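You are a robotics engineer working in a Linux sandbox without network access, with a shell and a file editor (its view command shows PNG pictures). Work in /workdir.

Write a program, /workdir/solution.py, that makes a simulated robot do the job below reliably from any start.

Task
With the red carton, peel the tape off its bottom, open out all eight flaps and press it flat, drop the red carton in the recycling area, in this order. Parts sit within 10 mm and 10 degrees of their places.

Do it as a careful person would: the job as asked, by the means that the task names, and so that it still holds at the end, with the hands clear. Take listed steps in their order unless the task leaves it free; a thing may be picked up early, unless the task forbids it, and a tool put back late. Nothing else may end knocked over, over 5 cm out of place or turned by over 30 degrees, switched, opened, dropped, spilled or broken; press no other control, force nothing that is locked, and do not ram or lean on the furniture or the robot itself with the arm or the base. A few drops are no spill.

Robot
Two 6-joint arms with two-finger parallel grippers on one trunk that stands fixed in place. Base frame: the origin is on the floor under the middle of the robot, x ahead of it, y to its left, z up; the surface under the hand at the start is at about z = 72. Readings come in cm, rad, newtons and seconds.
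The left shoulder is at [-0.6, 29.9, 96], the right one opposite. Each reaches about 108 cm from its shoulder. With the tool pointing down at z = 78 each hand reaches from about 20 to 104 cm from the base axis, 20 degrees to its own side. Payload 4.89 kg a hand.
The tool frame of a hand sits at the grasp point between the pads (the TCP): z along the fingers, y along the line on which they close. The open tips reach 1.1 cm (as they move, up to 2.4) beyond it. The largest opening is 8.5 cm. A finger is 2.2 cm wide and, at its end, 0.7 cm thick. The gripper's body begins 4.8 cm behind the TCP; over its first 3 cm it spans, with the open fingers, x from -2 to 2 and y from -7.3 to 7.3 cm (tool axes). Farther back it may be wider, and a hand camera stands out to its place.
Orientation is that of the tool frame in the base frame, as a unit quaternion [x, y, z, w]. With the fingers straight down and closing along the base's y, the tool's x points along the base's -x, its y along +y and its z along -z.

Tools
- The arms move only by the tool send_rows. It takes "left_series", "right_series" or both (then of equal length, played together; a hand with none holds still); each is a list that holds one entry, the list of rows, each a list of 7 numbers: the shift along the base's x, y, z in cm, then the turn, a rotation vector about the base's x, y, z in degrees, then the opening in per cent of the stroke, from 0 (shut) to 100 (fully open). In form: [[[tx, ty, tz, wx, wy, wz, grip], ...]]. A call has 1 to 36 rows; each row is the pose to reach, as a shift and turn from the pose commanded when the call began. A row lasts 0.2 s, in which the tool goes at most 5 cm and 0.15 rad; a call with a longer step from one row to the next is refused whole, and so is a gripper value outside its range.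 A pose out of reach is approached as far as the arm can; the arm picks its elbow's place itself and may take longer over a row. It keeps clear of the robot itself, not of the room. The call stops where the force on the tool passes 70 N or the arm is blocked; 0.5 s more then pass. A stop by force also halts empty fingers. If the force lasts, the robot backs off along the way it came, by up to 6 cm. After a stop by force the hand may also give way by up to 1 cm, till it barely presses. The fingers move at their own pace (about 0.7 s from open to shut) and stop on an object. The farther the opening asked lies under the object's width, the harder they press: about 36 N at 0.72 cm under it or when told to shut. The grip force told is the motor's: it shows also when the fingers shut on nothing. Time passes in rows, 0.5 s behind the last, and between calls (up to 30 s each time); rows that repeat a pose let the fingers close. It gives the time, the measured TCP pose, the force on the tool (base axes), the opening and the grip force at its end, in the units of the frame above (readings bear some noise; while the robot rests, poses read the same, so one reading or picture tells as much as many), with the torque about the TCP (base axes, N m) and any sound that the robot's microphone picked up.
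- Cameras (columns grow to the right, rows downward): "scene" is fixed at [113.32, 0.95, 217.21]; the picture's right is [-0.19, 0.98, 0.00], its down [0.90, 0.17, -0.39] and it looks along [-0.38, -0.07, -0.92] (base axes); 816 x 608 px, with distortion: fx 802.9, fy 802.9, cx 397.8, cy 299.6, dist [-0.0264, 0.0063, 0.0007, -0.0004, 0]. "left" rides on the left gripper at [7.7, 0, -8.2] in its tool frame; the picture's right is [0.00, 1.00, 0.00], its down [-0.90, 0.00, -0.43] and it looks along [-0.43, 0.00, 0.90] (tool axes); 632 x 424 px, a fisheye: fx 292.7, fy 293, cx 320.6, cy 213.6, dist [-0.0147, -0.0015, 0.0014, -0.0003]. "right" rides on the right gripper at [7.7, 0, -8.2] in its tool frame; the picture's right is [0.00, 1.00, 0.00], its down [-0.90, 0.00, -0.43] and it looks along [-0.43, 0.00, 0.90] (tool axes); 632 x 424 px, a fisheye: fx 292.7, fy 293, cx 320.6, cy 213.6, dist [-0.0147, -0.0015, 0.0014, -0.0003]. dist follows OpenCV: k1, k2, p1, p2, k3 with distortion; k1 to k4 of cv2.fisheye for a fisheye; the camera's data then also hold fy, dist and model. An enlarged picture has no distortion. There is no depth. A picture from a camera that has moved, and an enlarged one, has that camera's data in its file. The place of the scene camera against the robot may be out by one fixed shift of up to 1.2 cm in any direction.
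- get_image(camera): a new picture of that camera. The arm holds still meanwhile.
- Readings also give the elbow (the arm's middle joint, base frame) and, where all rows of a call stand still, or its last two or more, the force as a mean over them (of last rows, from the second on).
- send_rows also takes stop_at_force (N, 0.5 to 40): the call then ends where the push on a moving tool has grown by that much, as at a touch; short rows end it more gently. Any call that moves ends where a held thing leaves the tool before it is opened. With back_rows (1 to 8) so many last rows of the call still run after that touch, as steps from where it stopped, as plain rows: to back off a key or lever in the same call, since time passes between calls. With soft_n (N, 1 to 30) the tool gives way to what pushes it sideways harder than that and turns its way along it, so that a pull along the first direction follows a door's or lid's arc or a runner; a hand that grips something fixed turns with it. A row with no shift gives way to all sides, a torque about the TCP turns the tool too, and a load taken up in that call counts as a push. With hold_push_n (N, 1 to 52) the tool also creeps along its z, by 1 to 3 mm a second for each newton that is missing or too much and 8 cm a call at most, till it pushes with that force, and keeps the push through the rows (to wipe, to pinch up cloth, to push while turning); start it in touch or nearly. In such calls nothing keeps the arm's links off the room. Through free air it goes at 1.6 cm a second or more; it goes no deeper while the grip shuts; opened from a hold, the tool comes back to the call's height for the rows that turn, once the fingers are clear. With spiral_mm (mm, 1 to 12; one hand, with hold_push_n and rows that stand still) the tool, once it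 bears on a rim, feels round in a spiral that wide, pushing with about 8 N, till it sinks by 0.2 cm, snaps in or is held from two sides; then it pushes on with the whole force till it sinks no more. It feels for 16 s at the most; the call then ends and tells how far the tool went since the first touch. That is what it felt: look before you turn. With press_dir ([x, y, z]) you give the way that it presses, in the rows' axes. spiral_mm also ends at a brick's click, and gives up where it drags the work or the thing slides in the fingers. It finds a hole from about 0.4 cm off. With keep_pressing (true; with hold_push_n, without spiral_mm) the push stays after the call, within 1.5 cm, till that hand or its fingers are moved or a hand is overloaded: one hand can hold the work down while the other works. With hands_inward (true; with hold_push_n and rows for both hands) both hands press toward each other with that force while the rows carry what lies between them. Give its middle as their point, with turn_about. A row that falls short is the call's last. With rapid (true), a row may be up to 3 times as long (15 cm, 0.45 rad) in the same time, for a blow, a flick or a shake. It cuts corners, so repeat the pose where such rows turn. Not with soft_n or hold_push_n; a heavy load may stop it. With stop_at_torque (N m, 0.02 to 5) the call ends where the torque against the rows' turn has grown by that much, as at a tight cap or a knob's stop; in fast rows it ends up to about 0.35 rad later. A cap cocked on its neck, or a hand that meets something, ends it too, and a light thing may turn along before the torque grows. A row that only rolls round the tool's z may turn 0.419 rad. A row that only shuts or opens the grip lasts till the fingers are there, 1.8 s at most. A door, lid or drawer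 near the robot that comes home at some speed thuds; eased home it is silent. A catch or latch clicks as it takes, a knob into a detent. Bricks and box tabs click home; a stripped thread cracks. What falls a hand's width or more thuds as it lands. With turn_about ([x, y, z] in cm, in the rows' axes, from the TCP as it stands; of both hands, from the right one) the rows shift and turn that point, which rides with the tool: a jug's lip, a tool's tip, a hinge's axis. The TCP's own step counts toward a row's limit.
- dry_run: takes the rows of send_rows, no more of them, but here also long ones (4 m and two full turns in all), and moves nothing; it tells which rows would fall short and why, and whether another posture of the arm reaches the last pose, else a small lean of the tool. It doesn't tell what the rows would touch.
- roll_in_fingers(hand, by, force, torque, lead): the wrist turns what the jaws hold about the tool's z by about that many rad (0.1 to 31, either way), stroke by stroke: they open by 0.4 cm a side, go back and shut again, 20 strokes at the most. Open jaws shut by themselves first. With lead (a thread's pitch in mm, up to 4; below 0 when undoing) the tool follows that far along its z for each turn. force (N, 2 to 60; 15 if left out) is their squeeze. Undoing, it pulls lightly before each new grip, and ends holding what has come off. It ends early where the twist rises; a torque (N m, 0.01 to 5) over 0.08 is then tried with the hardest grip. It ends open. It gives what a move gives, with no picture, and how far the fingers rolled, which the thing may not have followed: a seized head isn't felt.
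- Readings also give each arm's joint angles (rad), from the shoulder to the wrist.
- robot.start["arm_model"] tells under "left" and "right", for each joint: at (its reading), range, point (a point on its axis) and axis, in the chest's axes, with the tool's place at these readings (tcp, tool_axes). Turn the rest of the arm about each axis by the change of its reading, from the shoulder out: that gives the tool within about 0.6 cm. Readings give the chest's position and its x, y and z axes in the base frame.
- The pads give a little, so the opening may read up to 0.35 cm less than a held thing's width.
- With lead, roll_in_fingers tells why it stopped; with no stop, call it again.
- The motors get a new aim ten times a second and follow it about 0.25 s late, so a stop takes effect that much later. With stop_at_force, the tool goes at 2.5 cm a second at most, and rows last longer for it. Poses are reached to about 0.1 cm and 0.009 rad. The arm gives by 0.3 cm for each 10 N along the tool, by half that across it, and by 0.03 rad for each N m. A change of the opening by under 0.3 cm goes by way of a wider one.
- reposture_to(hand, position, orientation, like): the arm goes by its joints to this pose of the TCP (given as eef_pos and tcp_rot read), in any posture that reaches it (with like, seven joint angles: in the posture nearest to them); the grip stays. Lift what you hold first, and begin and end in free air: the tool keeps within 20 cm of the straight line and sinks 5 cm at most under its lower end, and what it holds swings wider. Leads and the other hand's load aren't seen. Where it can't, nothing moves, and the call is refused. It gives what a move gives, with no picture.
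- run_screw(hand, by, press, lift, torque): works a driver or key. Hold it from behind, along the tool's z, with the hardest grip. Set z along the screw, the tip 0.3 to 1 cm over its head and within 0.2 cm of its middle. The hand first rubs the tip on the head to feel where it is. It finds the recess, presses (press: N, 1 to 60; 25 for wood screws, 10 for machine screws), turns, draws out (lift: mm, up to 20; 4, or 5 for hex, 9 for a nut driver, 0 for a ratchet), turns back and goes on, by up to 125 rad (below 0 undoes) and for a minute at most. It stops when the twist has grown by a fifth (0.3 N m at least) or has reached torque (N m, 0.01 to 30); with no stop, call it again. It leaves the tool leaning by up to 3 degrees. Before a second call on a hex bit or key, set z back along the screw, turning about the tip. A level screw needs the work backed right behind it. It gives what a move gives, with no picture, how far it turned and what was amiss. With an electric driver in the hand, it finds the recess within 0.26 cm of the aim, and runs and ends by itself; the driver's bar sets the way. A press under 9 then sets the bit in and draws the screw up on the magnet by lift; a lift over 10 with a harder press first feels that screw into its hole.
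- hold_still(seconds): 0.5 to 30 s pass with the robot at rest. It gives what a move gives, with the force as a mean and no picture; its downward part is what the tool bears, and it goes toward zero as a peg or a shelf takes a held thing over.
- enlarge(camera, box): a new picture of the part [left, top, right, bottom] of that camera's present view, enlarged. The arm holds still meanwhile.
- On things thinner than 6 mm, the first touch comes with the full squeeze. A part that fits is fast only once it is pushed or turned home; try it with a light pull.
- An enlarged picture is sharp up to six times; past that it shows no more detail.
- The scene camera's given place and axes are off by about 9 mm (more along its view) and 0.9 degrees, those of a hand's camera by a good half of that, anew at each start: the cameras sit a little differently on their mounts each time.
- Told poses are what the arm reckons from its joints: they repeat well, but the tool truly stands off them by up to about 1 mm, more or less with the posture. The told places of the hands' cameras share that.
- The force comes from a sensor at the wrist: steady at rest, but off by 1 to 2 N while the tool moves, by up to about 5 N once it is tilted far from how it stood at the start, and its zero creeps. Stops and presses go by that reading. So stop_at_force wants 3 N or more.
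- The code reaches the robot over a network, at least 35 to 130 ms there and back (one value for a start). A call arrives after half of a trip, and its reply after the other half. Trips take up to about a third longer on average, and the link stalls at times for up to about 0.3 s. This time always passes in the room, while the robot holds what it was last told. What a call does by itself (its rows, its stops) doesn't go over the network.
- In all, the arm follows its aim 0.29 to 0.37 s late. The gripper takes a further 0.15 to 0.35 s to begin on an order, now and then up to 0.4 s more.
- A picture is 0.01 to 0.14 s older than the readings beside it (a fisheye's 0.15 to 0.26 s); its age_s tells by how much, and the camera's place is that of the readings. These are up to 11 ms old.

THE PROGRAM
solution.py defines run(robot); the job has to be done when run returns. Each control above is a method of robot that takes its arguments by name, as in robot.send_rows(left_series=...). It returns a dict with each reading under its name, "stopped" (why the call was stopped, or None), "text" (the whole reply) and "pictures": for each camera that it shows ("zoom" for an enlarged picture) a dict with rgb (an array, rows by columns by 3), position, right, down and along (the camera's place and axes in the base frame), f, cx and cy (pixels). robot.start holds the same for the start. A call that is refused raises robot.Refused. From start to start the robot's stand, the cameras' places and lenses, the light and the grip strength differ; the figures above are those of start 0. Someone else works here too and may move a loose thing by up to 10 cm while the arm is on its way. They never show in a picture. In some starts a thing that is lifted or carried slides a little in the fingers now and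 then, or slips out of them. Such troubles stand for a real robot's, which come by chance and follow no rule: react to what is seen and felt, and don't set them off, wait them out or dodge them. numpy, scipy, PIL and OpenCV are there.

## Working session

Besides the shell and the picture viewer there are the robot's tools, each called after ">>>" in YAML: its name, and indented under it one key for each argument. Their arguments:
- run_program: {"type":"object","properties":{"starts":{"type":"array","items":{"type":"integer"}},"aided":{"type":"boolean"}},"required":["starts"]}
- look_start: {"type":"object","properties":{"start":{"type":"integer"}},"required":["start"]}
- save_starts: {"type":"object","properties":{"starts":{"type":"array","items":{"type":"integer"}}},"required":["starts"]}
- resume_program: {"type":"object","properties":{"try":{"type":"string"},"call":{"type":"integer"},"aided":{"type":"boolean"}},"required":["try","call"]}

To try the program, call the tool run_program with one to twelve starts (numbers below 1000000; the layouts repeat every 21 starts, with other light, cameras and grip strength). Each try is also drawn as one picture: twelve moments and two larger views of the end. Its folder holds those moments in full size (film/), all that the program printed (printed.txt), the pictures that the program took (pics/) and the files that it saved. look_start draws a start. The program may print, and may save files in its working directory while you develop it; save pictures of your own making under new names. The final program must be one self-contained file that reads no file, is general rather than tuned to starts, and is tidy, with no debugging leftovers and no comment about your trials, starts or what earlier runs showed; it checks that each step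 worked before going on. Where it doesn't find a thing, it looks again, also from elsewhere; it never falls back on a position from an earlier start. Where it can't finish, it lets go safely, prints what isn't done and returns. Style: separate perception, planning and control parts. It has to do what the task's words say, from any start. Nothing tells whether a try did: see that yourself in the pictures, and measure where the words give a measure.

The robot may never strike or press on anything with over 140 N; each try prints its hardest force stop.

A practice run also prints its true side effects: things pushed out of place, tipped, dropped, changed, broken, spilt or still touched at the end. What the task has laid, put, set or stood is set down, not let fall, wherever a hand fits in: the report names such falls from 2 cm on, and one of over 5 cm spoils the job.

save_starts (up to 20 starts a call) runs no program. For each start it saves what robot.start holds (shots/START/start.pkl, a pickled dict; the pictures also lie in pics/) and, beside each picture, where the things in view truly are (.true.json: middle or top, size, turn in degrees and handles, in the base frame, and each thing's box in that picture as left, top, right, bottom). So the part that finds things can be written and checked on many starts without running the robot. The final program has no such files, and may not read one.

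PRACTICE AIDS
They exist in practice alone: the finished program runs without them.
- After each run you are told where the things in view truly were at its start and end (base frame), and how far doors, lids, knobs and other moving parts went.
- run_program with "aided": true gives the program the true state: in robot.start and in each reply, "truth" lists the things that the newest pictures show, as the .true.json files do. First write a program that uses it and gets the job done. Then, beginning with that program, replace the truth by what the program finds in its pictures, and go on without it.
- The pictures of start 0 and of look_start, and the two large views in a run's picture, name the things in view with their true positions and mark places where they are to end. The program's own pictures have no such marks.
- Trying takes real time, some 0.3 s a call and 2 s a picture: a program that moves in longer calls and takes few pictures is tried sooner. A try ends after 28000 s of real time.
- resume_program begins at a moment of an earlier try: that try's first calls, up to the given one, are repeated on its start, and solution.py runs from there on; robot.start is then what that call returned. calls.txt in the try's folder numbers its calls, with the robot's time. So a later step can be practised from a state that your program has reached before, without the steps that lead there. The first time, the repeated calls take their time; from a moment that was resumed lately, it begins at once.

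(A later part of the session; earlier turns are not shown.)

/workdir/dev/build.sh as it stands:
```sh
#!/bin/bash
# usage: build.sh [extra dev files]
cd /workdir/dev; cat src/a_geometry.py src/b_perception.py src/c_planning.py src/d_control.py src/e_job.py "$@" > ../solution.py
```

```bash
cd /workdir/dev; cat src/a_geometry.py src/c_planning.py
```

```text
"""Untape, open, flatten and put away the red carton.

Lengths are in cm and angles in degrees. The file has five parts: geometry,
perception, planning, control, and the job that ties them together.
"""
from collections import namedtuple
from dataclasses import dataclass, field, replace

import cv2
import numpy as np
from scipy.spatial.transform import Rotation

# ============================================================== geometry

TABLE_Z = 72.0
UP = np.array([0.0, 0.0, 1.0])


def vec(*values):
    return np.array(values, float)


def unit(v):
    return np.asarray(v, float) / np.linalg.norm(v)


def sin_cos(angle):
    return vec(np.sin(np.radians(angle)), np.cos(np.radians(angle)))


def level(heading):
    """The level unit vector with this heading."""
    s, c = sin_cos(heading)
    return vec(c, s, 0)


def heading_of(v):
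    return float(np.degrees(np.arctan2(v[1], v[0])))


def wrap(angle):
    return (angle + 180) % 360 - 180


def turn(axis, angle):
    return Rotation.from_rotvec(unit(axis) * np.radians(angle)).as_matrix()


def frame(z, x):
    """Axes (as columns) with the given z, and x as near as can be to the given one."""
    z = unit(z)
    x = unit(x - np.dot(x, z) * z)
    return np.column_stack([x, np.cross(z, x), z])


# The carton's own axes: u runs from its front wall to its back wall, v from its
# right wall to its left wall and w from its bottom to its top.
LENGTH, WIDTH, HEIGHT = 26.5, 19.0, 17.6
BOARD = 0.3
SIDE = WIDTH / 2 + BOARD / 2
BACK_FACE = LENGTH + BOARD / 2      # u of the back wall's outer face
TOP_FACE = SIDE + BOARD / 2         # v of the wall that is uppermost when the carton lies
FLAP = 9.5
FLAT_SHEAR = 88.5
FLAT_LENGTH = LENGTH + WIDTH

WALLS = ("front", "right", "back", "left")
TOP_FLAPS = tuple("top " + wall for wall in WALLS)
BOTTOM_FLAPS = tuple("bottom " + wall for wall in WALLS)
PANELS = WALLS + TOP_FLAPS + BOTTOM_FLAPS
# A flap is shut at 90, in line with its wall at 0 and bent outward below 0.
SHUT_CARTON = {**dict.fromkeys(TOP_FLAPS, 0.0), **dict.fromkeys(BOTTOM_FLAPS, 90.0)}


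@dataclass(frozen=True)
class Carton:
    """The carton on the table: upright, or lying on its right wall.

    x, y is the middle of its footprint and heading is that of its u axis.
    """
    x: float
    y: float
    heading: float
    lying: bool = False
    shear: float = 0.0
    flaps: dict = field(default_factory=lambda: dict(SHUT_CARTON))
    floor: float = TABLE_Z

    @property
    def middle(self):
        return vec(self.x, self.y, self.floor)

    @property
    def axes(self):
        u = level(self.heading)
        if self.lying:
            return np.column_stack([u, UP, np.cross(u, UP)])
        return np.column_stack([u, np.cross(UP, u), UP])

    @property
    def origin(self):
        if not self.lying:
            return self.middle - self.axes @ vec(LENGTH / 2, 0, 0)
        length = LENGTH + WIDTH * sin_cos(self.shear)[0]
        return self.middle - self.axes @ vec(length / 2, -SIDE - BOARD / 2, HEIGHT / 2)

    def at(self, u, v, w):
        return self.origin + self.axes @ vec(u, v, w)

    def local(self, point):
        return (point - self.origin) @ self.axes

    def moved(self, shift=(0, 0), spin=0.0):
        return replace(self, x=self.x + shift[0], y=self.y + shift[1], heading=self.heading + spin)

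    def bent(self, flaps):
        return replace(self, flaps={**self.flaps, **flaps})

    def wall_lines(self):
        """Each wall's two ends in the u, v plane, in anticlockwise order."""
        right_front, right_back = vec(0, -SIDE), vec(LENGTH, -SIDE)
        across = 2 * SIDE * sin_cos(self.shear)
        corners = (right_front + across, right_front, right_back, right_back + across)
        return {wall: (corners[i], corners[(i + 1) % 4]) for i, wall in enumerate(WALLS)}

    def patch(self, name, along=(0.0, 1.0), out=(0.0, 1.0)):
        """A rectangle of a wall or flap, given in fractions of it, in the carton's axes.

        Its corners run anticlockwise when it is seen from its printed side.
        """
        end, _, wall = name.rpartition(" ")
        first, last = (vec(*point, 0) for point in self.wall_lines()[wall])
        if end:
            s, c = sin_cos(self.flaps[name])
            sign = 1 if end == "top" else -1
            reach = FLAP * (s * np.cross(UP, unit(last - first)) + sign * c * UP)
            base = UP * (HEIGHT / 2 + sign * (HEIGHT / 2 - BOARD))
        else:
            sign, reach, base = 1, UP * (HEIGHT - 2 * BOARD), UP * BOARD
        corners = [(along[0], out[0]), (along[1], out[0]), (along[1], out[1]), (along[0], out[1])]
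        return np.array([first + a * (last - first) + base + b * reach for a, b in corners[::sign]])


@dataclass(frozen=True)
class Table:
    """The grey table, known by its near left corner, and the bench in front of its right part."""
    corner: np.ndarray

    @property
    def nook(self):
        """Where the bench's end meets the table; to the left of it the floor is open."""
        return self.corner + vec(0.5, -46.5, 0)

    @property
    def recycling_area(self):
        """The middle of the table's free end, under the sign."""
        return self.corner + vec(29, -27.5, 0)

    def bears(self, point, margin=2.0):
        on_table = point[0] > self.corner[0] + margin and point[1] < self.corner[1] - margin
        on_bench = point[0] > self.nook[0] - 20 + margin and point[1] < self.nook[1] - margin
        return on_table or on_bench


# ============================================================== planning

Tool = namedtuple("Tool", "position axes grip")
OPEN, SHUT = 100.0, 0.0
HALF_STROKE = 4.27
SHUT_TIP, OPEN_TIP = 2.35, 1.1      # how far the fingertips reach beyond the TCP
PAD, HALF_FINGER = 0.7, 1.1         # a fingertip's thickness and half its width
CAMERA = vec(7.7, 0, -8.2)
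ARM_BASES = {"left": vec(6, 42, 0), "right": vec(6, -42, 0)}
SAFE_Z = TABLE_Z + 38
HIGH_REACH = 76.0       # how far an arm reaches with ease at the safe height
NEAR_REACH = 60.5       # nearer work than this cramps the right arm's elbow

FLAT_THICKNESS = 0.9
TAB_ROOT = 4.5                      # the tape is stuck this far up the back wall; its end is loose
TAB_ANGLE = 70.0                    # the loose end is pinched at this angle to the wall
RETAKE_LENGTH = 3.0                 # a tape that has slipped is taken again this far from the carton
PROBE_SPAN = 22.5                   # the bottom is felt at two places this far apart


def aimed(heading, pitch=90.0):
    """Tool axes with the fingers pointing this way, closing level, and the camera underneath."""
    s, c = sin_cos(pitch)
    return frame(c * level(heading) - s * UP, -s * level(heading) - c * UP)


def with_point(offset, point, axes, grip):
    """The tool pose that brings a point of the hand, given in tool axes, to a place."""
    return Tool(point - axes @ offset, axes, grip)


def shifted(tool, shift):
    return tool._replace(position=tool.position + shift)


def overhead(hand, tool):
    """The pose raised to the safe height, and drawn in to where the arm reaches up there."""
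    out = (tool.position - ARM_BASES[hand]) * vec(1, 1, 0)
    excess = max(np.linalg.norm(out) - HIGH_REACH, 0)
    return shifted(tool, UP * max(SAFE_Z - tool.position[2], 0) - excess * unit(out))


def eased(count):
    return (1 - np.cos(np.linspace(0, np.pi, count + 1)[1:])) / 2


# ---- places

def work_place(table):
    """Lying across the nook, with the bottom toward the right arm and room to fold over."""
    x, y, _ = table.nook + vec(9, -11, 0)
    return Carton(max(x, ARM_BASES["right"][0] + NEAR_REACH), y, 137.0, lying=True)


def flat_place(grip_edge, heading):
    """The flat carton with the middle of its back edge at this point."""
    x, y, _ = grip_edge - level(heading) * FLAT_LENGTH / 2
    return Carton(x, y, heading, True, FLAT_SHEAR, dict.fromkeys(SHUT_CARTON, 0.0))


def pick_up_place(table):
    """Over the nook, where a finger can get under the flat carton."""
    return flat_place(table.nook + vec(-7, 7.5, 0), 132.0)


def set_down_place(table):
    """In the recycling area, with just the gripped edge still over the floor."""
    return flat_place(vec(table.nook[0] - 6.0, table.recycling_area[1], 0), 180.0)


def final_place(table):
    return flat_place(table.recycling_area - vec(FLAT_LENGTH / 2, 0, 0), 180.0)


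# ---- looking

def looking(eye, target):
    """The camera at the eye, with the target well clear of the fingers."""
    offset = target - eye
    pitch = np.degrees(np.arctan2(-offset[2], np.hypot(*offset[:2]))) + 15
    return with_point(CAMERA, eye, aimed(heading_of(offset), pitch), OPEN)


def table_view(attempt):
    """Near the table's free corner, from where both of its edges stand against the floor."""
    eye = vec(50, 21, TABLE_Z + 44) + attempt * vec(2, -8, 4)
    return with_point(CAMERA, eye, aimed(10.0 * attempt), OPEN)


def overview(table, hand, target, attempt=0):
    eye = table.nook + (vec(-14, 26, 50) if hand == "left" else vec(-6, -26, 52))
    return looking(eye + attempt * vec(-5, -3, 3), target)


def mouth_view(carton):
    """Looking through the lying carton from its bottom end."""
    return Tool(carton.at(11, 10, -14), aimed(carton.heading - 100, 47), OPEN)


# ---- laying the carton on its side

GRIP_DEPTH = 5.4        # from the top left flap's hinge to the TCP
HANG_CLEARANCE = 2.0


def flap_grip_axes(carton):
    """Fingers down, leaning outward in the flap's plane if the carton is far away."""
    reach = carton.middle - ARM_BASES["right"]
    lean = np.clip((np.hypot(*reach[:2]) - 74) * 1.5, 0, 15) * np.dot(unit(reach[:2]), carton.axes[:2, 0])
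    return aimed(carton.heading, 90 - lean)


def flap_straddle(carton):
    """The open fingers on either side of the top left flap."""
    v = SIDE - 5.5 * sin_cos(carton.flaps["top left"])[0]
    place = carton.at(LENGTH / 2, v, HEIGHT - BOARD + GRIP_DEPTH)
    return Tool(place, flap_grip_axes(carton), OPEN)


def flap_closing(carton):
    """The fingers close and stand the flap straight up as they do."""
    start = flap_straddle(carton)
    shift = carton.axes[:, 1] * (SIDE - carton.local(start.position)[1])
    return [shifted(start, shift * k)._replace(grip=OPEN - 85 * k) for k in np.linspace(0, 1, 8)[1:]]


def laying_down(carton, goal, table):
    """Three stretches: lift till the carton hangs, turn it well away from the other cartons, and lower it.

    Hung from one top edge it touches down on the opposite bottom edge and tips about that.
    """
    diagonal = np.hypot(SIDE + TOP_FACE, HEIGHT - BOARD)
    hang = diagonal + GRIP_DEPTH + HANG_CLEARANCE
    axes, top_side = flap_grip_axes(carton), goal.axes[:, 2]
    start = flap_closing(carton)[-1].position
    hung = carton.at(LENGTH / 2, 8, hang)
    free = table.nook + vec(0, -12, hang)
    over = goal.middle - top_side * HEIGHT / 2 + UP * hang
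    spin = wrap(goal.heading - carton.heading)
    lift = [Tool(start + (hung - start) * vec(k * k, k * k, k), axes, SHUT) for k in eased(10)]
    way = [hung + (free - hung) * k for k in eased(12)] + [free] * 15
    way += [free + (over - free) * k for k in eased(9)]
    turns = np.r_[eased(32), np.ones(4)] * spin
    swing = [Tool(place, turn(UP, angle) @ axes, SHUT) for place, angle in zip(way, turns)]
    tip = [shifted(swing[-1], -UP * drop * HANG_CLEARANCE) for drop in (0.5, 0.85, 1.0)]
    for angle in np.linspace(0, np.degrees(np.arcsin((HEIGHT - BOARD) / diagonal)), 12)[1:]:
        s, c = sin_cos(angle)
        tip.append(shifted(tip[2], diagonal * (s * top_side + (c - 1) * UP)))
    return lift, swing, tip


def holding(carton):
    """The left fingertips on the lying carton's upper wall."""
    return with_point(vec(0, 0, SHUT_TIP), carton.at(20, TOP_FACE, 10), aimed(carton.heading + 90), SHUT)


# ---- the tape

def probing(carton, end):
    """A corner of the shut fingertips on a face, and that face's normal.

    The face is the bottom at its front end (-1) or its back end (1), or the back wall (0).
    """
    if end:
        point = carton.at((LENGTH + end * PROBE_SPAN) / 2, -3.5, 0)
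        normal, heading, side = -carton.axes[:, 2], -115, 1
    else:
        point = carton.at(BACK_FACE, 5.5, 3.5)
        normal, heading, side = carton.axes[:, 0], -160, -1
    corner = vec(-HALF_FINGER, side * PAD, SHUT_TIP)
    return with_point(corner, point, aimed(carton.heading + heading, 50), SHUT), normal


def at_tab(carton, w, gap, grip):
    """The finger next to the back wall at this height on it, and this far off it."""
    s, c = sin_cos(TAB_ANGLE)
    tab, across, v = vec(s, 0, c), vec(c, 0, -s), vec(0, 1, 0)
    steep, slant = sin_cos(60)
    axes = carton.axes @ frame(-slant * tab - steep * v, steep * tab - slant * v)
    pad = vec(BACK_FACE + gap + PAD * c, -1.2, w) + across * HALF_STROKE * grip / OPEN
    return with_point(vec(-HALF_FINGER, 0, SHUT_TIP), carton.at(*pad), axes, grip)


def tab_approach(carton):
    """Round the corner with the tab between the fingers."""
    return [shifted(at_tab(carton, 0, 5, 45), 6 * UP), at_tab(carton, TAB_ROOT + 3.1, 4, 45)]


def tab_scoop(carton):
    """To the wall, along it under the tab, and closing slowly while that finger stays in place."""
    slide = [at_tab(carton, TAB_ROOT + w, 0.1, 45) for w in (3.1, 0.6)]
    closing = [at_tab(carton, TAB_ROOT + 0.55, 0.1, grip) for grip in np.repeat(np.arange(41, 8, -4), 2)]
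    return slide, closing, at_tab(carton, TAB_ROOT + 0.12, 0.1, SHUT)


def pulling(carton, root, angle):
    """The pinched tab with its root at (u, w), pointing this way (0 is along w, 90 along u)."""
    pinch = tab_scoop(carton)[2]
    spin = turn(UP, angle - TAB_ANGLE)
    lever = pinch.position - carton.at(BACK_FACE, 0, TAB_ROOT)
    return Tool(carton.at(root[0], 0, root[1]) + spin @ lever, spin @ pinch.axes, SHUT)


def swung_root(angle, radius):
    """The tab's root, with the piece on the back wall swung by this angle about the bottom edge."""
    return vec(BACK_FACE, -0.1) + radius * sin_cos(angle)


def round_the_corner(carton, angle, radius):
    """The tab is held askew to the pull, so that a pad bears part of the load and not friction alone."""
    return pulling(carton, swung_root(angle, radius), np.interp(angle, (0, 50, 190), (120, 145, 150)))


def off_the_bottom(carton, peeled, length, tab=150):
    """This much of the tape pulled off the bottom, a little past square, held this far from there."""
    angle = np.interp(peeled, (0, 10), (190, 201))
    return pulling(carton, vec(LENGTH - peeled, -0.4) + length * sin_cos(angle), tab)


def retaking_at_corner(carton, angle):
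    """From beyond the tab's end to its root, with the tab between the fingers."""
    root, tab = swung_root(angle, TAB_ROOT + 0.1), np.interp(angle, (0, 60), (85, 145))
    return [pulling(carton, root + out * sin_cos(tab), tab)._replace(grip=50.0) for out in (3.5, 0)]


def retaking_at_bottom(carton, peeled):
    """From above onto the freed tape, near to where it is still stuck."""
    tool = off_the_bottom(carton, peeled, RETAKE_LENGTH, 190)._replace(grip=OPEN)
    return [shifted(tool, 6 * UP), tool]


def tape_spot(table):
    """On the bench, far enough along for the strip to trail clear of the work."""
    return vec(table.nook[0] - 11, ARM_BASES["right"][1] - 50, TABLE_Z)


# ---- the bottom flaps

def behind_flap(carton, point, slant, pitch):
    """The leading corner of one open finger at a point, the hand coming from the back wall's side."""
    corner = vec(-HALF_FINGER, HALF_STROKE, OPEN_TIP)
    return with_point(corner, carton.at(*point), aimed(carton.heading + 180 + slant, pitch), OPEN)


def side_flap_stroke(carton, name, attempt):
    """Approach, entry and sweep for a side flap.

    Freed of the tape the flap stands ajar, so a finger fits in behind its end.
    """
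    upper = name == "bottom left"
    v, pitch = (0.9, 40) if upper else (-0.7, 46)
    w = (-0.2, 0.15, -0.55, 0.5, -0.9)[attempt]
    above = behind_flap(carton, (30, 21, -4), 28, 50)
    approach = [shifted(mouth_view(carton), 10 * UP), above]
    approach += [behind_flap(carton, point, 28, pitch) for point in ((30, 8, -3), (29, v, -1.5))]
    entry = [behind_flap(carton, point, slant, pitch) for point, slant in (
        ((27.2, v, w), 28), ((26.0, v, w), 28), ((25.5, 1.1 * v, w - 0.55), 28), ((24.6, 1.5 * v, -1.8), 24))]
    sweep = []
    for angle in np.linspace(70, -60, 14) if upper else np.linspace(70, -4, 9):
        s, c = sin_cos(angle)
        slant = np.interp(angle, (30, 70), (10, 20))
        if upper:
            sweep.append(behind_flap(carton, (24, SIDE - 1.9 - 6.8 * s, 0.2 - 6.8 * c), slant, pitch))
        else:
            point = (23.5, -SIDE + 6.8 * s + 1.6 * c, 0.2 - 6.8 * c)
            sweep.append(behind_flap(carton, point, slant, np.interp(angle, (30, 70), (62, 50))))
    clear = shifted(sweep[-1], carton.axes @ (vec(6, -1, -1) if upper else vec(6, 4, 1)))
    return approach, entry, sweep + [clear] + approach[1::-1]


def end_flap_stroke(carton, name, attempt):
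    """Entry and sweep for an end flap: one open finger goes in between the two and draws it out.

    The hand slants so that its other finger stays outside, even if the flap was pushed in.
    """
    sign = 1 if name == "bottom back" else -1
    finger = vec(0, -sign * HALF_STROKE, OPEN_TIP)
    deeper = (0, 0.8, -0.8, 1.6, 0)[attempt]

    def at(inward, v, w, slant=35):
        point = carton.at(LENGTH / 2 + sign * (LENGTH / 2 - inward), v, w + deeper)
        return with_point(finger, point, aimed(carton.heading - 90 + sign * slant, 36), OPEN)

    def behind(angle):
        radius, v, slant = (np.interp(angle, (40, 80, 122), values)
                            for values in ((7.5, 8.3, 8.8), (-2.5, -4, -4), (35, 55, 55)))
        s, c = sin_cos(angle)
        return at(radius * s, v, 0.5 - radius * c, slant)

    entry = [at(17, 0, -9), at(13.5, -3, -3, 39), at(9.6, -4, 5.4, 42), behind(122)]
    return entry, [behind(angle) for angle in np.linspace(112, -30, 17)] + [behind(15), at(13.2, 0, -10)]


# ---- folding, pressing and carrying

def folding(carton, start):
    """The fingertips drag the upper wall over toward the back wall, till it falls."""
    return [shifted(start, carton.axes @ (WIDTH * vec(s, c - 1, 0)))
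            for s, c in map(sin_cos, np.linspace(0, 50, 21)[1:])]


def on_flat(carton, u, w, height):
    point = carton.at(u, height - TOP_FACE, w)
    return with_point(vec(0, 0, SHUT_TIP), point, aimed(carton.heading - 90), SHUT)


def smoothing(carton):
    """From over the front wall out along its top flap, which springs up when the carton falls."""
    way = [on_flat(carton, 12, 12, 16), on_flat(carton, 12, 16, 7)]
    return way + [on_flat(carton, 12, 16 + 6.5 * c, 2 + 6.5 * s) for s, c in map(sin_cos, (70, 55, 40, 25))]


def pressing_spots(carton, table):
    """(u, w) on the top flaps, the walls and the bottom flaps, where the table bears them."""
    spots = ((12, 22.5), (23, 22), (26, 8.8), (8, 8.8), (12, -5), (24, -5))
    return [(u, w) for u, w in spots if table.bears(carton.at(u, 0, w))]


def sliding(carton, hand):
    """Both open fingertips on the carton's upper face, where they can shift and turn it."""
    height = FLAT_THICKNESS if carton.shear else 2 * TOP_FACE
    if hand == "right":
        point, heading = carton.middle, carton.heading - 90
    else:
        point, heading = carton.middle + carton.axes @ vec(10, 0, -3), carton.heading - 180
    return with_point(vec(0, 0, OPEN_TIP), point + UP * height, aimed(heading), OPEN)


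def edge_grip(carton, pitch=0.0):
    """The left fingers over and under the flat carton's back edge."""
    axes = aimed(carton.heading - 180, pitch)
    return Tool(carton.at(FLAT_LENGTH - 1.8, 0.7 - TOP_FACE, HEIGHT / 2), turn(axes[:, 2], -90) @ axes, 60.0)


def leaving_edge(tool):
    """The open hand tilts till its lower finger is out from under the edge, and rises."""
    forward = tool.axes[:, 2]
    tilted = Tool(tool.position - 3 * forward + UP, turn(np.cross(UP, forward), 45) @ tool.axes, OPEN)
    return [tilted, shifted(tilted, 12 * UP), shifted(tilted, vec(0, -3, 33))]


# Joint angles of the left arm: wrist turned over for a level hand, and as usual.
LEVEL_POSTURE = (15, 10, 0, 120, 0, -60, -90)
USUAL_POSTURE = (0, 10, 0, 80, 90, 90, 0)
```

```bash
cd /workdir/dev; cat src/d_control.py src/e_job.py
```

```text
# =============================================================== control

class Setback(Exception):
    """A step did not go as planned."""


def require(condition, trouble):
    if not condition:
        raise Setback(trouble)


def rotation_between(start, end):
    return Rotation.from_matrix(end @ start.T).as_rotvec()


def interpolate(start, waypoints, step, swing):
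    """Rows through the waypoints, no farther apart than a step (cm) and a swing (degrees)."""
    rows = []
    for end in waypoints:
        shift, spin = end.position - start.position, rotation_between(start.axes, end.axes)
        count = int(max(np.linalg.norm(shift) / step, np.degrees(np.linalg.norm(spin)) / swing) + 0.999)
        for k in np.linspace(0, 1, max(count, 1) + 1)[1:]:
            axes = Rotation.from_rotvec(spin * k).as_matrix() @ start.axes
            rows.append(Tool(start.position + shift * k, axes, end.grip))
        start = end
    return rows


class Hands:
    """Moves the hands through tool poses given in the base frame, and reads their senses."""

    MAX_ROWS = 36

    def __init__(self, robot):
        self.robot, self.reading = robot, robot.start
        self.aim, self.strength, self.grey = {}, {}, {}
        for hand in ARM_BASES:
            self.aim[hand] = Tool(None, None, OPEN * min(self.width(hand) / (2 * HALF_STROKE), 1))
            self.resync(hand)

    def position(self, hand):
        return vec(*self.reading[hand + "_eef_pos"])

    def force(self, hand):
        return vec(*self.reading[hand + "_contact_force"])

    def width(self, hand):
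        return self.reading[hand + "_gripper_width"]

    def squeeze(self, hand):
        return self.reading[hand + "_grip_force"]

    def photo(self, camera):
        picture = self.robot.get_image(camera=camera)["pictures"][camera]
        photo = Photo(picture, self.reading, self.grey.get(camera))
        self.grey[camera] = photo.grey
        return photo

    def resync(self, hand):
        """Take the measured pose for the commanded one."""
        axes = Rotation.from_quat(self.reading[hand + "_tcp_rot"]).as_matrix()
        self.aim[hand] = Tool(self.position(hand), axes, self.aim[hand].grip)

    def send(self, rows, **options):
        """Play rows for one hand or both; returns why they were cut short, or None."""
        count = max(map(len, rows.values()))
        rows = {hand: way + way[-1:] * (count - len(way)) for hand, way in rows.items()}
        for first in range(0, count, self.MAX_ROWS):
            part = {hand: way[first:first + self.MAX_ROWS] for hand, way in rows.items()}
            series = {hand + "_series": [[self.as_row(hand, tool) for tool in way]]
                      for hand, way in part.items()}
            self.reading = self.robot.send_rows(**series, **options)
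            self.aim.update({hand: way[-1] for hand, way in part.items()})
            stop = self.reading["stopped"] or ("out of reach" if "short by" in self.reading["text"] else None)
            if stop or "hold_push_n" in options:
                for hand in rows:
                    self.resync(hand)
            if stop:
                return stop
        return None

    def as_row(self, hand, tool):
        spin = np.degrees(rotation_between(self.aim[hand].axes, tool.axes))
        return [float(value) for value in (*(tool.position - self.aim[hand].position), *spin, tool.grip)]

    def attempt(self, hand, waypoints, step=4.0, swing=7.5, **options):
        return self.send({hand: interpolate(self.aim[hand], waypoints, step, swing)}, **options)

    def move(self, hand, waypoints, step=4.0, swing=7.5, **options):
        stop = self.attempt(hand, waypoints, step, swing, **options)
        require(not stop, f"the {hand} hand was stopped: {stop}")

    def travel(self, **goals):
        """Through free air: up to a safe height, across, and down to each hand's goal."""
        rows = {}
        for hand, goal in goals.items():
            start = self.aim[hand]
            rows[hand] = interpolate(start, [overhead(hand, start), overhead(hand, goal), goal], 4.0, 7.5)
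        stop = self.send(rows)
        require(not stop, f"a hand was stopped on its way: {stop}")

    def set_grip(self, hand, grip):
        self.move(hand, [self.aim[hand]._replace(grip=grip)])
        if grip == SHUT:
            self.strength[hand] = max(self.strength.get(hand, 0), self.squeeze(hand))

    def clamp(self, hand, tool):
        """Shut at this pose, again if the first squeeze comes out weak; returns the width held."""
        self.move(hand, [tool._replace(grip=SHUT)] * 6)
        for _ in range(3):
            if self.squeeze(hand) > max(0.7 * self.strength.get(hand, 0), 9):
                break
            self.set_grip(hand, 10 + self.width(hand) / (2 * HALF_STROKE) * OPEN)
            self.set_grip(hand, SHUT)
        return self.width(hand)

    def feel(self, hand, goal, force, step):
        """Go toward the goal till the hand meets something; returns whether it did."""
        stop = self.attempt(hand, [goal], step, stop_at_force=force)
        require(not stop or "force" in stop, f"the {hand} hand was stopped: {stop}")
        return bool(stop)

    def push(self, hand, force, rows=6, **options):
        """Creep along the fingers till they push with this force."""
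        self.move(hand, [self.aim[hand]] * rows, hold_push_n=force, **options)

    def land(self, hand, contact, force, rows=6, **options):
        """Come down gently on a surface expected at the contact pose, and push on it."""
        self.move(hand, [shifted(contact, 4 * UP)])
        self.feel(hand, shifted(contact, 0.3 * UP), 8, 0.5)
        self.push(hand, force, rows, **options)
        return self.position(hand)[2] - contact.position[2]

    def lift_off(self, hand, height=4.0):
        """Rise from a surface; losing its touch counts as a lost load and may stop the hand once."""
        way = [shifted(self.aim[hand], UP * height)] * 2
        if self.attempt(hand, way):
            self.move(hand, way)
        self.resync(hand)

    def withdraw(self, hand):
        """Let go and back out along the fingers, as far as the arm can."""
        self.resync(hand)
        tool = self.aim[hand]._replace(grip=max(self.aim[hand].grip, 45))
        self.attempt(hand, [tool] * 4 + [shifted(tool, -18 * tool.axes[:, 2])], 2.0)
        self.attempt(hand, [overhead(hand, self.aim[hand])])

    def reposture(self, hand, tool, joints):
        self.reading = self.robot.reposture_to(
            hand=hand, position=tool.position.tolist(), like=np.radians(joints).tolist(),
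            orientation=Rotation.from_matrix(tool.axes).as_quat().tolist())
        self.resync(hand)
        require(not self.reading["stopped"], f"the {hand} arm was stopped: {self.reading['stopped']}")


# =================================================================== job

UPRIGHT = Carton(0, 0, 0)
GOOD_FIT = 0.76
OPEN_FLAP = 0.35
HOLDING_FORCE = 48
TAPE_HELD = 0.015       # the least opening of fingers that have the tape between them


def near(carton, goal, distance, angle):
    return (np.hypot(carton.x - goal.x, carton.y - goal.y) <= distance
            and abs(wrap(carton.heading - goal.heading)) <= angle)


class Job:
    """The steps of the task, each with its own checks and second tries."""

    def __init__(self, robot):
        self.hands = Hands(robot)
        self.table = self.carton = self.wall_print = self.unloaded = None
        self.bottom = dict.fromkeys(BOTTOM_FLAPS, 90.0)

    # ---- looking

    def see(self, cameras, shapes, flaps):
        """The carton in pictures from where the cameras now are; None if they don't show it well."""
        photos = [self.hands.photo(camera) for camera in cameras]
        carton, fit = track_carton(photos, self.carton, flaps) if self.carton else (None, 0.0)
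        # An upright carton is searched for afresh, as it looks much alike from either end.
        if shapes and (fit < GOOD_FIT or not carton.lying):
            carton, fit = search_carton(photos, shapes, flaps)
        return carton if fit >= GOOD_FIT else None

    def locate(self, shapes, flaps=TOP_FLAPS):
        """Look at the carton from above with both hands, from elsewhere if need be."""
        target = self.carton.middle if self.carton else None
        for attempt in range(3):
            if target is None or attempt:
                spot = red_spot([self.hands.photo(camera) for camera in ("right", "left", "scene")], 8.0)
                target = self.table.nook + vec(10, -10, 0) if spot is None else spot
            target = vec(target[0], target[1], TABLE_Z + 8)
            self.hands.travel(**{hand: overview(self.table, hand, target, attempt) for hand in ARM_BASES})
            carton = self.see(("left", "right"), shapes, flaps)
            if carton:
                self.carton = carton
                return carton
        raise Setback("the red carton was not found")

    def still_there(self, cameras=("left", "right")):
        """A last look before touching the carton."""
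        carton = self.see(cameras, (), ())
        return carton is not None and near(carton, self.carton, 1.8, 5)

    def survey(self):
        for attempt in range(3):
            self.hands.travel(left=table_view(attempt), right=Tool(vec(50, -35, 115), aimed(0), SHUT))
            self.table = find_table(self.hands.photo("left"))
            if self.table:
                return self.hands.set_grip("right", SHUT)
        raise Setback("the table with the recycling area was not found")

    # ---- laying the carton on its side

    def pinned(self):
        return self.hands.force("left")[2] > HOLDING_FORCE / 2

    def secure(self):
        """Have the carton lie on its side at the work place, pinned by the left hand."""
        goal = work_place(self.table).bent(self.bottom)
        for _ in range(7):
            if self.pinned():
                return
            carton = self.locate((UPRIGHT, goal))
            if not carton.lying:
                self.tip_over(goal)
            elif not near(carton, goal, 2.5, 4):
                self.slide("right", goal)
            else:
                self.hold_down()
        require(self.pinned(), "the carton could not be laid on its side")

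    def tip_over(self, goal):
        hands, carton = self.hands, self.carton
        straddle = flap_straddle(carton)
        hands.travel(right=shifted(straddle, -10 * straddle.axes[:, 2]))
        if not self.still_there():
            return
        blocked = hands.feel("right", straddle, 8, 0.5)
        if not blocked and self.still_there(("left",)):
            closing = flap_closing(carton)
            hands.move("right", closing)
            if 0.1 < hands.clamp("right", closing[-1]) < 0.8:
                if not any(hands.attempt("right", way, 3.0) for way in laying_down(carton, goal, self.table)):
                    self.carton = replace(goal, flaps={**carton.flaps, "top left": -15.0})
        hands.set_grip("right", OPEN)
        hands.lift_off("right", 8)

    def slide(self, hand, goal):
        """Shift and turn the lying or flat carton under two fingertips."""
        hands, carton = self.hands, self.carton
        start, end = sliding(carton, hand), sliding(goal, hand)
        hands.travel(**{hand: shifted(start, 12 * UP)})
        if not self.still_there():
            return
        if abs(hands.land(hand, start, 12)) < 1.5:
            end = shifted(end, UP * (hands.position(hand)[2] - end.position[2]))
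            hands.attempt(hand, [end], 1.0, 2.0, hold_push_n=12)
            self.carton = replace(carton, x=goal.x, y=goal.y, heading=goal.heading)
        hands.lift_off(hand)

    def hold_down(self):
        hands, contact = self.hands, holding(self.carton)
        hands.travel(left=shifted(contact, 7 * UP), right=overview(self.table, "right", self.carton.middle, 2))
        if self.still_there() and abs(hands.land("left", contact, HOLDING_FORCE, 10, keep_pressing=True)) > 1.0:
            hands.lift_off("left")

    # ---- the tape

    def square_up(self):
        """Feel for the bottom and the back wall, to know the carton's place to a millimetre or two."""
        hands = self.hands
        for end in (-1, 1, 0):
            contact, normal = probing(self.carton, end)
            outside = shifted(contact, 4 * normal + 4 * UP)
            if end == -1:
                hands.travel(right=outside)
            elif end == 0:
                hands.move("right", [shifted(hands.aim["right"], self.carton.axes @ vec(5, 5, 0)), outside])
            hands.move("right", [shifted(contact, 2.8 * normal)])
            if not hands.feel("right", shifted(contact, -2.8 * normal), 4, 0.12):
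                hands.lift_off("left")
                raise Setback("the carton was not felt where it was seen")
            gap = np.dot(hands.position("right") - contact.position, normal)
            self.carton = self.carton.moved(normal * gap / (1 + abs(end)), np.degrees(end * gap / PROBE_SPAN))
            hands.move("right", [shifted(hands.aim["right"], 3 * normal)])
        self.wall_print = WallPrint(hands.photo("left"), self.carton)

    def follow(self):
        """The carton can turn under the hand that pins it, whose camera then shows by how much."""
        self.carton = self.wall_print.follow(self.hands.photo("left"), self.carton)

    def pinch_tab(self):
        hands = self.hands
        slide, closing, pinch = tab_scoop(self.carton)
        hands.move("right", tab_approach(self.carton))
        self.unloaded = hands.force("right")
        hands.move("right", slide[:1], 1.0)
        hands.move("right", slide[1:] + closing, 0.4)
        if hands.clamp("right", pinch) < TAPE_HELD:
            hands.move("right", closing[::-1] + slide[::-1] + tab_approach(self.carton)[::-1], 1.0)
            raise Setback("the tape's loose end was missed")
        self.follow()

    def tape_pull(self):
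        """The force of the hand on the tape, along the carton's u and w."""
        return ((self.unloaded - self.hands.force("right")) @ self.carton.axes)[[0, 2]]

    def pull_tape(self, goal, step):
        """Returns whether the fingers still have the tape."""
        for _ in range(4):
            stop = self.hands.attempt("right", [goal] * 2, step)
            held = self.hands.width("right") > TAPE_HELD
            if not (stop and held):
                return held
        raise Setback(f"the pull on the tape was stopped: {stop}")

    def retake_tape(self, plan, places):
        """Pinch the tape again after a slip; returns at which of these places, or None."""
        hands = self.hands
        for place in places:
            self.follow()
            start, goal = plan(self.carton, place)
            hands.move("right", [hands.aim["right"]._replace(grip=start.grip), start], 2.0)
            hands.feel("right", goal, 5, 0.3)
            if hands.clamp("right", hands.aim["right"]) > TAPE_HELD:
                return place
        return None

    def peel_corner(self):
        angle, radius = 0, TAB_ROOT + 0.1
        for _ in range(45):
            if self.pull_tape(round_the_corner(self.carton, angle, radius), 0.5):
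                # Keep the tape just taut, whatever its true length to the corner.
                across, along = (self.tape_pull() @ sin_cos(angle + side) for side in (90, 0))
                wanted = 6 if angle < 20 else np.clip(across / 2, 2, 6)
                radius += np.clip((wanted - along) / 45, -0.2, 0.2)
                angle += 5 if angle < 20 else 10
            else:
                angle = self.retake_tape(retaking_at_corner, np.maximum(angle - vec(40, 70, 10), 0))
                require(angle is not None, "the tape slipped away")
                radius = TAB_ROOT + 0.1
            if angle > 190:
                return
        raise Setback("the tape keeps slipping from the fingers")

    def peel_bottom(self):
        peeled, length = 0.0, TAB_ROOT
        for _ in range(25):
            peeled, length = peeled + 3, length + 3
            if self.pull_tape(off_the_bottom(self.carton, peeled, length), 0.6):
                if peeled > LENGTH + 2 and np.linalg.norm(self.tape_pull()) < 5:
                    return self.put_tape_aside()
                require(peeled < LENGTH + 8, "the tape did not come off")
            else:
                place = self.retake_tape(retaking_at_bottom, np.clip(peeled - vec(4, 7, 1), 0, LENGTH - 4))
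                if place is None:
                    return require(peeled > LENGTH, "the tape slipped away")
                peeled, length = place, RETAKE_LENGTH
        raise Setback("the tape keeps slipping from the fingers")

    def peel_tape(self):
        self.secure()
        self.square_up()
        self.pinch_tab()
        self.peel_corner()
        self.peel_bottom()

    def put_tape_aside(self):
        hands, spot = self.hands, tape_spot(self.table)
        tool = hands.aim["right"]
        over = tool._replace(position=vec(spot[0], spot[1], tool.position[2]))
        hands.attempt("right", [over, over._replace(position=spot + 3.8 * UP)])
        hands.attempt("right", [over._replace(position=spot + 2.2 * UP)], 0.2, stop_at_force=3)
        hands.set_grip("right", 45)
        hands.lift_off("right", 12)

    # ---- the flaps

    def is_open(self, name):
        """Look through the carton at one of its bottom flaps."""
        self.follow()
        self.hands.move("right", [mouth_view(self.carton)])
        opened = flap_openness(self.hands.photo("right"), self.carton, name) > OPEN_FLAP
        self.bottom[name] = 0.0 if opened else 90.0
        self.carton = self.carton.bent(self.bottom)
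        return opened

    def open_flap(self, name):
        hands = self.hands
        for attempt in range(5):
            if name in ("bottom left", "bottom right"):
                approach, entry, sweep = side_flap_stroke(self.carton, name, attempt)
                hands.move("right", approach)
                hands.move("right", entry, 0.4)
            else:
                entry, sweep = end_flap_stroke(self.carton, name, attempt)
                hands.move("right", entry, 2.0)
            hands.move("right", sweep, 2.5)
            if self.is_open(name):
                return
        raise Setback(f"the {name} flap did not open")

    def open_bottom(self):
        self.secure()
        self.hands.travel(right=mouth_view(self.carton))
        for name in ("bottom left", "bottom right", "bottom front", "bottom back"):
            if not self.is_open(name):
                self.open_flap(name)

    # ---- flattening

    def fold_over(self):
        hands, carton = self.hands, self.carton
        hands.travel(right=overview(self.table, "right", carton.middle, 2))
        hands.push("left", 12)
        hands.attempt("left", folding(carton, hands.aim["left"]), stop_at_force=36)
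        hands.lift_off("left", 8)
        flat = flat_place(carton.at(FLAT_LENGTH - 3, 0, HEIGHT / 2), carton.heading)
        self.carton = flat.bent({"top front": -45.0})

    def fold_flat(self):
        if not self.carton.shear:
            self.secure()
            self.fold_over()
        shapes = (self.carton, work_place(self.table).bent(self.bottom))
        require(self.locate(shapes, ("top front",)).shear, "the carton did not fold")

    def press_flat(self):
        """Lay out the top flaps and press all over, feeling that the carton is down to two layers."""
        hands = self.hands
        carton = self.locate((self.carton,), ("top front",))
        way = smoothing(carton)
        hands.travel(right=way[0])
        require(self.still_there(), "the carton has been moved")
        hands.move("right", way[1:])
        for u, w in pressing_spots(carton, self.table):
            contact = on_flat(carton, u, w, FLAT_THICKNESS)
            require(hands.land("right", contact, 25) < 0.8, "the carton does not lie flat")
            hands.lift_off("right")
        self.carton = carton.bent({"top front": 0.0})
        pressed = self.locate((self.carton,), ("top front",))
        require(near(pressed, carton, 3, 6) and pressed.flaps["top front"] > -20, "a flap still stands up")

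    # ---- putting it away

    def bring(self, hand, goal, distance, angle):
        """Slide the flat carton till it lies at the goal."""
        for _ in range(5):
            if near(self.locate((goal,), ()), goal, distance, angle):
                return
            self.slide(hand, goal)
        raise Setback("the flat carton could not be slid into place")

    def carry(self, goal):
        """Take the flat carton by its edge and set it down at the goal."""
        hands, grip = self.hands, edge_grip(self.carton)
        ready = shifted(grip, -6 * grip.axes[:, 2])
        above = shifted(edge_grip(self.carton, 45), vec(0, 3, 35))
        hands.travel(left=Tool(above.position + vec(0, 2, 4), aimed(0), SHUT))
        hands.set_grip("left", SHUT)
        hands.reposture("left", above, LEVEL_POSTURE)
        try:
            hands.move("left", [shifted(ready, 14 * UP), ready], swing=5)
            if self.still_there(("right",)) and not hands.feel("left", grip, 6, 0.4):
                self.take_across(grip, goal)
        finally:
            hands.set_grip("left", OPEN)
            away = leaving_edge(hands.aim["left"])
            hands.move("left", away, swing=4)
            hands.reposture("left", Tool(vec(48, away[-1].position[1], SAFE_Z), aimed(0), OPEN), USUAL_POSTURE)

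    def take_across(self, start, goal):
        hands, end = self.hands, edge_grip(goal)
        hands.move("left", [start._replace(grip=45), start._replace(grip=30)])
        hands.clamp("left", start)
        for tool, height, step in ((start, 4, 1.0), (end, 4, 1.5), (end, 0.1, 0.7)):
            if not 0.4 < hands.width("left") < 1.2:
                return
            hands.attempt("left", [shifted(tool, height * UP)._replace(grip=SHUT)], step, 3.0)
        self.carton = goal

    def put_away(self):
        """A carton that slips out early is taken again; otherwise it is slid the rest of the way."""
        start, goal = pick_up_place(self.table), set_down_place(self.table)
        for _ in range(3):
            self.bring("right", start, 2.0, 5)
            self.carry(goal)
            if not near(self.locate((goal,), ()), start, 14, 180):
                return

    def push_home(self):
        """The edge that the hand held still overhangs: slide the carton wholly into the area."""
        self.bring("left", final_place(self.table), 1.5, 4)

    # ---- the whole

    def persist(self, step):
        """Run a step, and again after a setback; returns whether it was done."""
        for _ in range(4):
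            try:
                step()
                return True
            except (Setback, self.hands.robot.Refused) as trouble:
                print(f"Setback in {step.__name__}: {trouble}")
                self.hands.withdraw("right")
                if not self.pinned():
                    self.hands.withdraw("left")
        return False


def run(robot):
    job = Job(robot)
    steps = {"finding the table": job.survey,
             "peeling the tape off": job.peel_tape,
             "opening the bottom flaps": job.open_bottom,
             "folding the carton": job.fold_flat,
             "pressing it flat": job.press_flat,
             "carrying it to the recycling area": job.put_away,
             "placing it wholly inside that area": job.push_home}
    for index, step in enumerate(steps.values()):
        if not job.persist(step):
            job.hands.withdraw("left")
            print("Not done:", "; ".join(list(steps)[index:]))
            return
    print("The red carton lies flat in the recycling area.")
```

```bash
cd /workdir/dev; cat mkt.py; cat trouble.py; cat aid.py; time python3 fk.py 0 1 2 2>&1 | tail -20
```

```text
import pickle,sys,subprocess
def mk(plan):
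    keys={s:list(pickle.load(open(f'/workdir/shots/{s}/start.pkl','rb'))['left_eef_pos']) for s in plan}
    open('/workdir/dev/trouble_b.py','w').write(open('/workdir/dev/trouble.py').read().replace('__KEYS__',repr(keys)).replace('__PLAN__',repr(plan)))
    subprocess.run(['./build.sh','aid.py','trouble_b.py'],cwd='/workdir/dev')


# ---------------- throwaway: self-made troubles, one for each practice start
_KEYS = {s: tuple(v) for s, v in __KEYS__.items()}
_PLAN = __PLAN__
_T = {'case': None, 'fired': False, 'n': {}}


def _count(k):
    _T['n'][k] = _T['n'].get(k, 0) + 1; return _T['n'][k]


def _fire():
    _T['fired'] = True; print('## TROUBLE', _T['case'])


_attempt0 = Hands.attempt
def _attempt(s, hand, waypoints, *a, **k):
    caller = [x.name for x in traceback.extract_stack()]; case = _T['case']
    if not _T['fired'] and case:
        if case[0] == 'drop' and caller[-2] == '<genexpr>' and 'tip_over' in caller and _count('tip') == case[1]:
            _attempt0(s, hand, waypoints[:case[2]], *a, **k); _fire()
            s.set_grip(hand, 25); s.robot.hold_still(seconds=1.0); s.set_grip(hand, SHUT); s.resync(hand)
            return 'the held thing left the tool'
        if case[0] == 'tape' and caller[-2] == 'pull_tape' and caller[-3] == case[1] and _count('tape') == case[2]:
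            _fire(); t = s.aim[hand]; out = t.position - _T['job'].carton.at(LENGTH - (3 * case[2] - 3 if case[1] == 'peel_bottom' else 0), 0, 0); out[2] = 0
            _attempt0(s, hand, [t._replace(grip=12)] * 4 + [shifted(t, 3.5 * unit(out))._replace(grip=12)], 0.6)
            _attempt0(s, hand, [s.aim[hand]._replace(grip=SHUT)] * 5)
            return 'the held thing left the tool'
        if case[0] == 'carry' and caller[-2] == 'take_across' and _count('carry') == 2:
            t, g = s.aim[hand], waypoints[0]; rows = interpolate(t, [g], 1.5, 3.0)
            s.send({hand: rows[:max(1, int(len(rows) * case[1]))]}); _fire(); t = s.aim[hand]
            aw = leaving_edge(t)[0]
            _attempt0(s, hand, [t._replace(grip=OPEN)] * 4 + [shifted(aw, -2 * t.axes[:, 2])], 2.0, 5); _attempt0(s, hand, [shifted(aw, 4 * UP), shifted(t, 3 * UP)._replace(grip=OPEN)], 2.0, 5)
            _attempt0(s, hand, [s.aim[hand]._replace(grip=SHUT)] * 5)
            return 'the held thing left the tool'
    return _attempt0(s, hand, waypoints, *a, **k)
Hands.attempt = _attempt


def _shove(job, shift, spin):
    h, c = job.hands, job.carton; back = dict(h.aim); _fire()
    if c.lying:
        Job.slide0(job, 'right', c.moved(shift, spin)); job.carton = c
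    else:
        grip = flap_straddle(c); h.travel(right=shifted(grip, -10 * grip.axes[:, 2])); h.move('right', [grip], 1.0)
        cl = flap_closing(c); h.move('right', cl); h.clamp('right', cl[-1]); t = h.aim['right']; R = turn(UP, spin)
        h.move('right', [Tool(c.middle + vec(*shift, 0) + R @ (t.position - c.middle), R @ t.axes, SHUT)], 0.7, 2.0)
        h.set_grip('right', OPEN); h.lift_off('right', 10)
    h.travel(**back)


Job.slide0 = Job.slide
_locate0 = Job.locate
def _locate(s, *a, **k):
    c = _locate0(s, *a, **k); case = _T['case']; _T['job'] = s
    if not _T['fired'] and case and case[0] == 'shove' and case[1] in [x.name for x in traceback.extract_stack()] and _count('shove') == case[2]:
        _shove(s, case[3], case[4])
    return c
Job.locate = _locate

_clamp0 = Hands.clamp
def _clamp(s, hand, tool):
    case = _T['case']
    if case and case[0] == 'tape' and len(case) > 3 and _T['fired'] and _count('miss') == 1:
        print('## TROUBLE miss'); _attempt0(s, hand, [shifted(tool, 7 * UP)], 1.0); return _clamp0(s, hand, shifted(tool, 7 * UP))
    return _clamp0(s, hand, tool)
Hands.clamp = _clamp

_run1 = run
def run(robot):
    p = vec(*robot.start['left_eef_pos'])
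    st = min(_KEYS, key=lambda s: np.linalg.norm(p - _KEYS[s])); _T['case'] = _PLAN.get(st); print('case', _T['case'])
    _run1(robot)


# ---------------- dev aid
import pickle, traceback, time as _time
np.set_printoptions(precision=2, suppress=True, linewidth=200)
SUBST = globals().get('SUBST', False)
_A = {'photos': [], 'n': 0, 'T': {}, 'job': None, 'calls': 0}


def _truth_carton(T):
    flaps = {n[11:-5]: t['now'] for n, t in T.items() if n.startswith('red carton') and n.endswith('flap')}
    for n, v in (('red carton side panel', -9.65), ('red carton far side panel', 9.65)):
        if n in T:
            t = T[n]; w = unit(t['axis']); u = unit(vec(*t['centre']) - t['pivot']); u = turn(w, -np.sign(v) * 0.66) @ u
            R = frame(w, u); O = vec(*t['centre']) - R @ vec(13.25, v, 8.8); a = t['now']; s, c = sin_cos(a)
            if v > 0: O = O - R @ vec(19 * s, 19 * (c - 1), 0)
            lying = R[2, 1] > 0.7
            m = O + R @ (vec((LENGTH + WIDTH * s) / 2, -9.8, 8.8) if lying else vec(13.25, 0, 0))
            tilt = np.degrees(np.arccos(np.clip(R[2, 1] if lying else R[2, 2], -1, 1)))
            return Carton(m[0], m[1], heading_of(R[:, 0]) % 360, lying, a, {**SHUT_CARTON, **flaps}), tilt, m[2], flaps
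    return None, 0, 0, flaps


def _fl(f):
    return ' '.join('%s%s%.0f' % (k[0].upper(), k.split()[1][0], f[k]) for k in TOP_FLAPS + BOTTOM_FLAPS if k in f)


def _desc(c):
    return 'None' if c is None else '(%.2f,%.2f,%.1f)%s sh%.0f' % (c.x, c.y, c.heading, 'L' if c.lying else 'U', c.shear)


def _where():
    return '/'.join(x.name for x in traceback.extract_stack() if x.name in vars(Job) and x.name != 'persist' or x.name in ('land', 'feel', 'clamp', 'travel', 'push'))[-46:]


class _Spy:
    def __init__(s, r):
        s.r = r; s.start = r.start; s.Refused = r.Refused

    def __getattr__(s, k):
        def f(**kw):
            o = getattr(s.r, k)(**kw); _A['calls'] += 1
            if k == 'get_image':
                _A['T'].update({t['name']: t for t in o.get('truth') or []})
            else:
                hs = [h for h in ('left', 'right') if h + '_series' in kw or kw.get('hand') == h]
                print('%d t%.0f %s' % (_A['calls'], o['time'], _where()), *['%s%s F%s w%.2f g%.0f' % (h[0], vec(*o[h + '_eef_pos']), np.round(vec(*o[h + '_contact_force']), 1), o[h + '_gripper_width'], o[h + '_grip_force']) for h in hs], ('STOP ' + o['stopped']) if o['stopped'] else '', 'SHORT' if 'short by' in o['text'] else '', 'SOUND ' + o['text'].split('sound')[-1][:80].replace('\n', ' ') if 'sound' in o['text'] else '')
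            return o
        return f


_photo0 = Hands.photo
def _photo(s, camera):
    ph = _photo0(s, camera); p = ph.picture
    _A['photos'].append((camera, {**p, 'rgb': cv2.imencode('.png', p['rgb'])[1]}, {**{k: v for k, v in s.reading.items() if k != 'pictures'}, 'grey': ph.grey}))
    return ph
Hands.photo = _photo


def _dump(tag, **more):
    _A['n'] += 1
    pickle.dump(dict(v2=1, tag=tag, photos=_A['photos'], T=_A['T'], **more), open('see%02d.pkl' % _A['n'], 'wb')); _A['photos'] = []


def _asdict(c):
    return c and dict(vars(c))


_see0 = Job.see
def _see(s, cameras, shapes, flaps):
    _A['T'] = {}; _A['photos'] = []; t0 = _time.process_time(); prior = s.carton
    c = _see0(s, cameras, shapes, flaps); dt = _time.process_time() - t0
    if _A['aided'] and len(cameras) == 1: s.hands.robot.get_image(camera='scene')
    t, tilt, z, fl = _truth_carton(_A['T'])
    _dump(_where(), prior=_asdict(prior), est=_asdict(c), true=_asdict(t), shapes=[_asdict(x) for x in shapes], flaps=flaps)
    print('## see%02d %s %.1fs fit%.2f est %s %s' % (_A['n'], _where(), dt, _A.get('fit', 0), _desc(c), _fl({k: c.flaps[k] for k in flaps}) if c else ''))
    if t: print('##    true %s tilt%.0f z%.1f %s' % (_desc(t), tilt, z, _fl(fl)), ('err %.2f %.2f %.1f' % (c.x - t.x, c.y - t.y, wrap(c.heading - t.heading))) if c else '')
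    if SUBST and t and (c is None or not near(c, t, 1.5, 3) or any(abs(c.flaps[k] - fl[k]) > 30 for k in flaps if k in fl)):
        print('##    SUBSTITUTED'); c = replace(t, shear=FLAT_SHEAR if t.shear > 45 else 0.0, flaps={**(prior or t).flaps, **fl})
    return c
Job.see = _see

_agree0 = agreement
def agreement(v, c):
    _A['fit'] = _agree0(v, c); return _A['fit']

_ft0 = find_table
def find_table(p):
    t = _ft0(p); _dump('table'); a = _A['T'].get('recycling area')
    print('## table', t and t.corner, a and vec(*a['top']) - vec(29, -27.5, 0))
    if SUBST and a and (t is None or np.linalg.norm(t.recycling_area - a['top']) > 2): t = Table(vec(*a['top']) - vec(29, -27.5, 0))
    return t


_fo0 = flap_openness
def flap_openness(p, c, name):
    e = _fo0(p, c, name); t, tilt, z, fl = _truth_carton(_A['T'])
    _A['photos'] = _A['photos'][-1:]; _dump('flap', prior=_asdict(c), name=name, true=_asdict(t))
    print('## see%02d flap %s %.2f' % (_A['n'], name, e), _desc(t), _fl(fl)); _A['T'] = {}
    return e


def _peek(job, tag):
    if not _A['aided']: return
    _A['T'] = {}
    for c in ('scene', 'right'): job.hands.robot.get_image(camera=c)
    t, tilt, z, fl = _truth_carton(_A['T'])
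    tp = _A['T'].get('red carton tape length', {})
    print('## after', tag, 'model', _desc(job.carton), 'true', _desc(t), 'tilt%.0f z%.1f' % (tilt, z), _fl(fl), 'tape', tp.get('centre'), tp.get('now'))


def _wrapstep(n):
    f0 = getattr(Job, n)
    def g(s, *a, **k):
        try: return f0(s, *a, **k)
        finally: _peek(s, n)
    g.__name__ = n; setattr(Job, n, g)
for _n in ('tip_over', 'slide', 'square_up', 'put_tape_aside', 'open_top', 'fold_flat', 'press_flat', 'carry'):
    if hasattr(Job, _n): _wrapstep(_n)

_run0 = run
def run(robot):
    _A['aided'] = bool(robot.start.get('truth'))
    import contextlib
    with open('log.txt', 'w') as f, contextlib.redirect_stdout(f):
        try: _run0(_Spy(robot))
        except Exception: print(traceback.format_exc()[-1500:])
    print(''.join(l[:150].rstrip() + '\n' for l in open('log.txt') if l.startswith(('Setback', 'Not done', 'The red')) or 'Error' in l))


_fw0 = WallPrint.follow
def _fw(s, photo, guess):
    t0 = _time.process_time(); _A['T'] = {} if not _A['aided'] else _A['T']
    c = _fw0(s, photo, guess); t = _truth_carton(_A['T'])[0]
    print('## follow %.2fs like %.3f' % (_time.process_time() - t0, s.likeness(photo, c)), _desc(guess), '->', _desc(c), 'true', _desc(t))
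    return c
WallPrint.follow = _fw
START 0
     call 131 reposture [  19.   17.   81.  -41.  -70. -111.] err0.000
     call 141 reposture [24.  4. 92. 96. 90. 24.] err0.000
The red carton lies flat in the recycling area.
time 323 calls 150
START 1
     call 131 reposture [   7.    4.   97.  -42.  -62. -122.] err0.000
     call 141 reposture [ 12.  -4. 100.  96.  90.  12.] err0.000
The red carton lies flat in the recycling area.
time 324 calls 150
START 2
     call 131 reposture [  17.   23.   73.  -44.  -69. -113.] err0.000
     call 141 reposture [24.  4. 92. 96. 90. 24.] err0.000
The red carton lies flat in the recycling area.
time 324 calls 150
real	0m16.844s
user	0m16.740s
sys	0m0.096s
```

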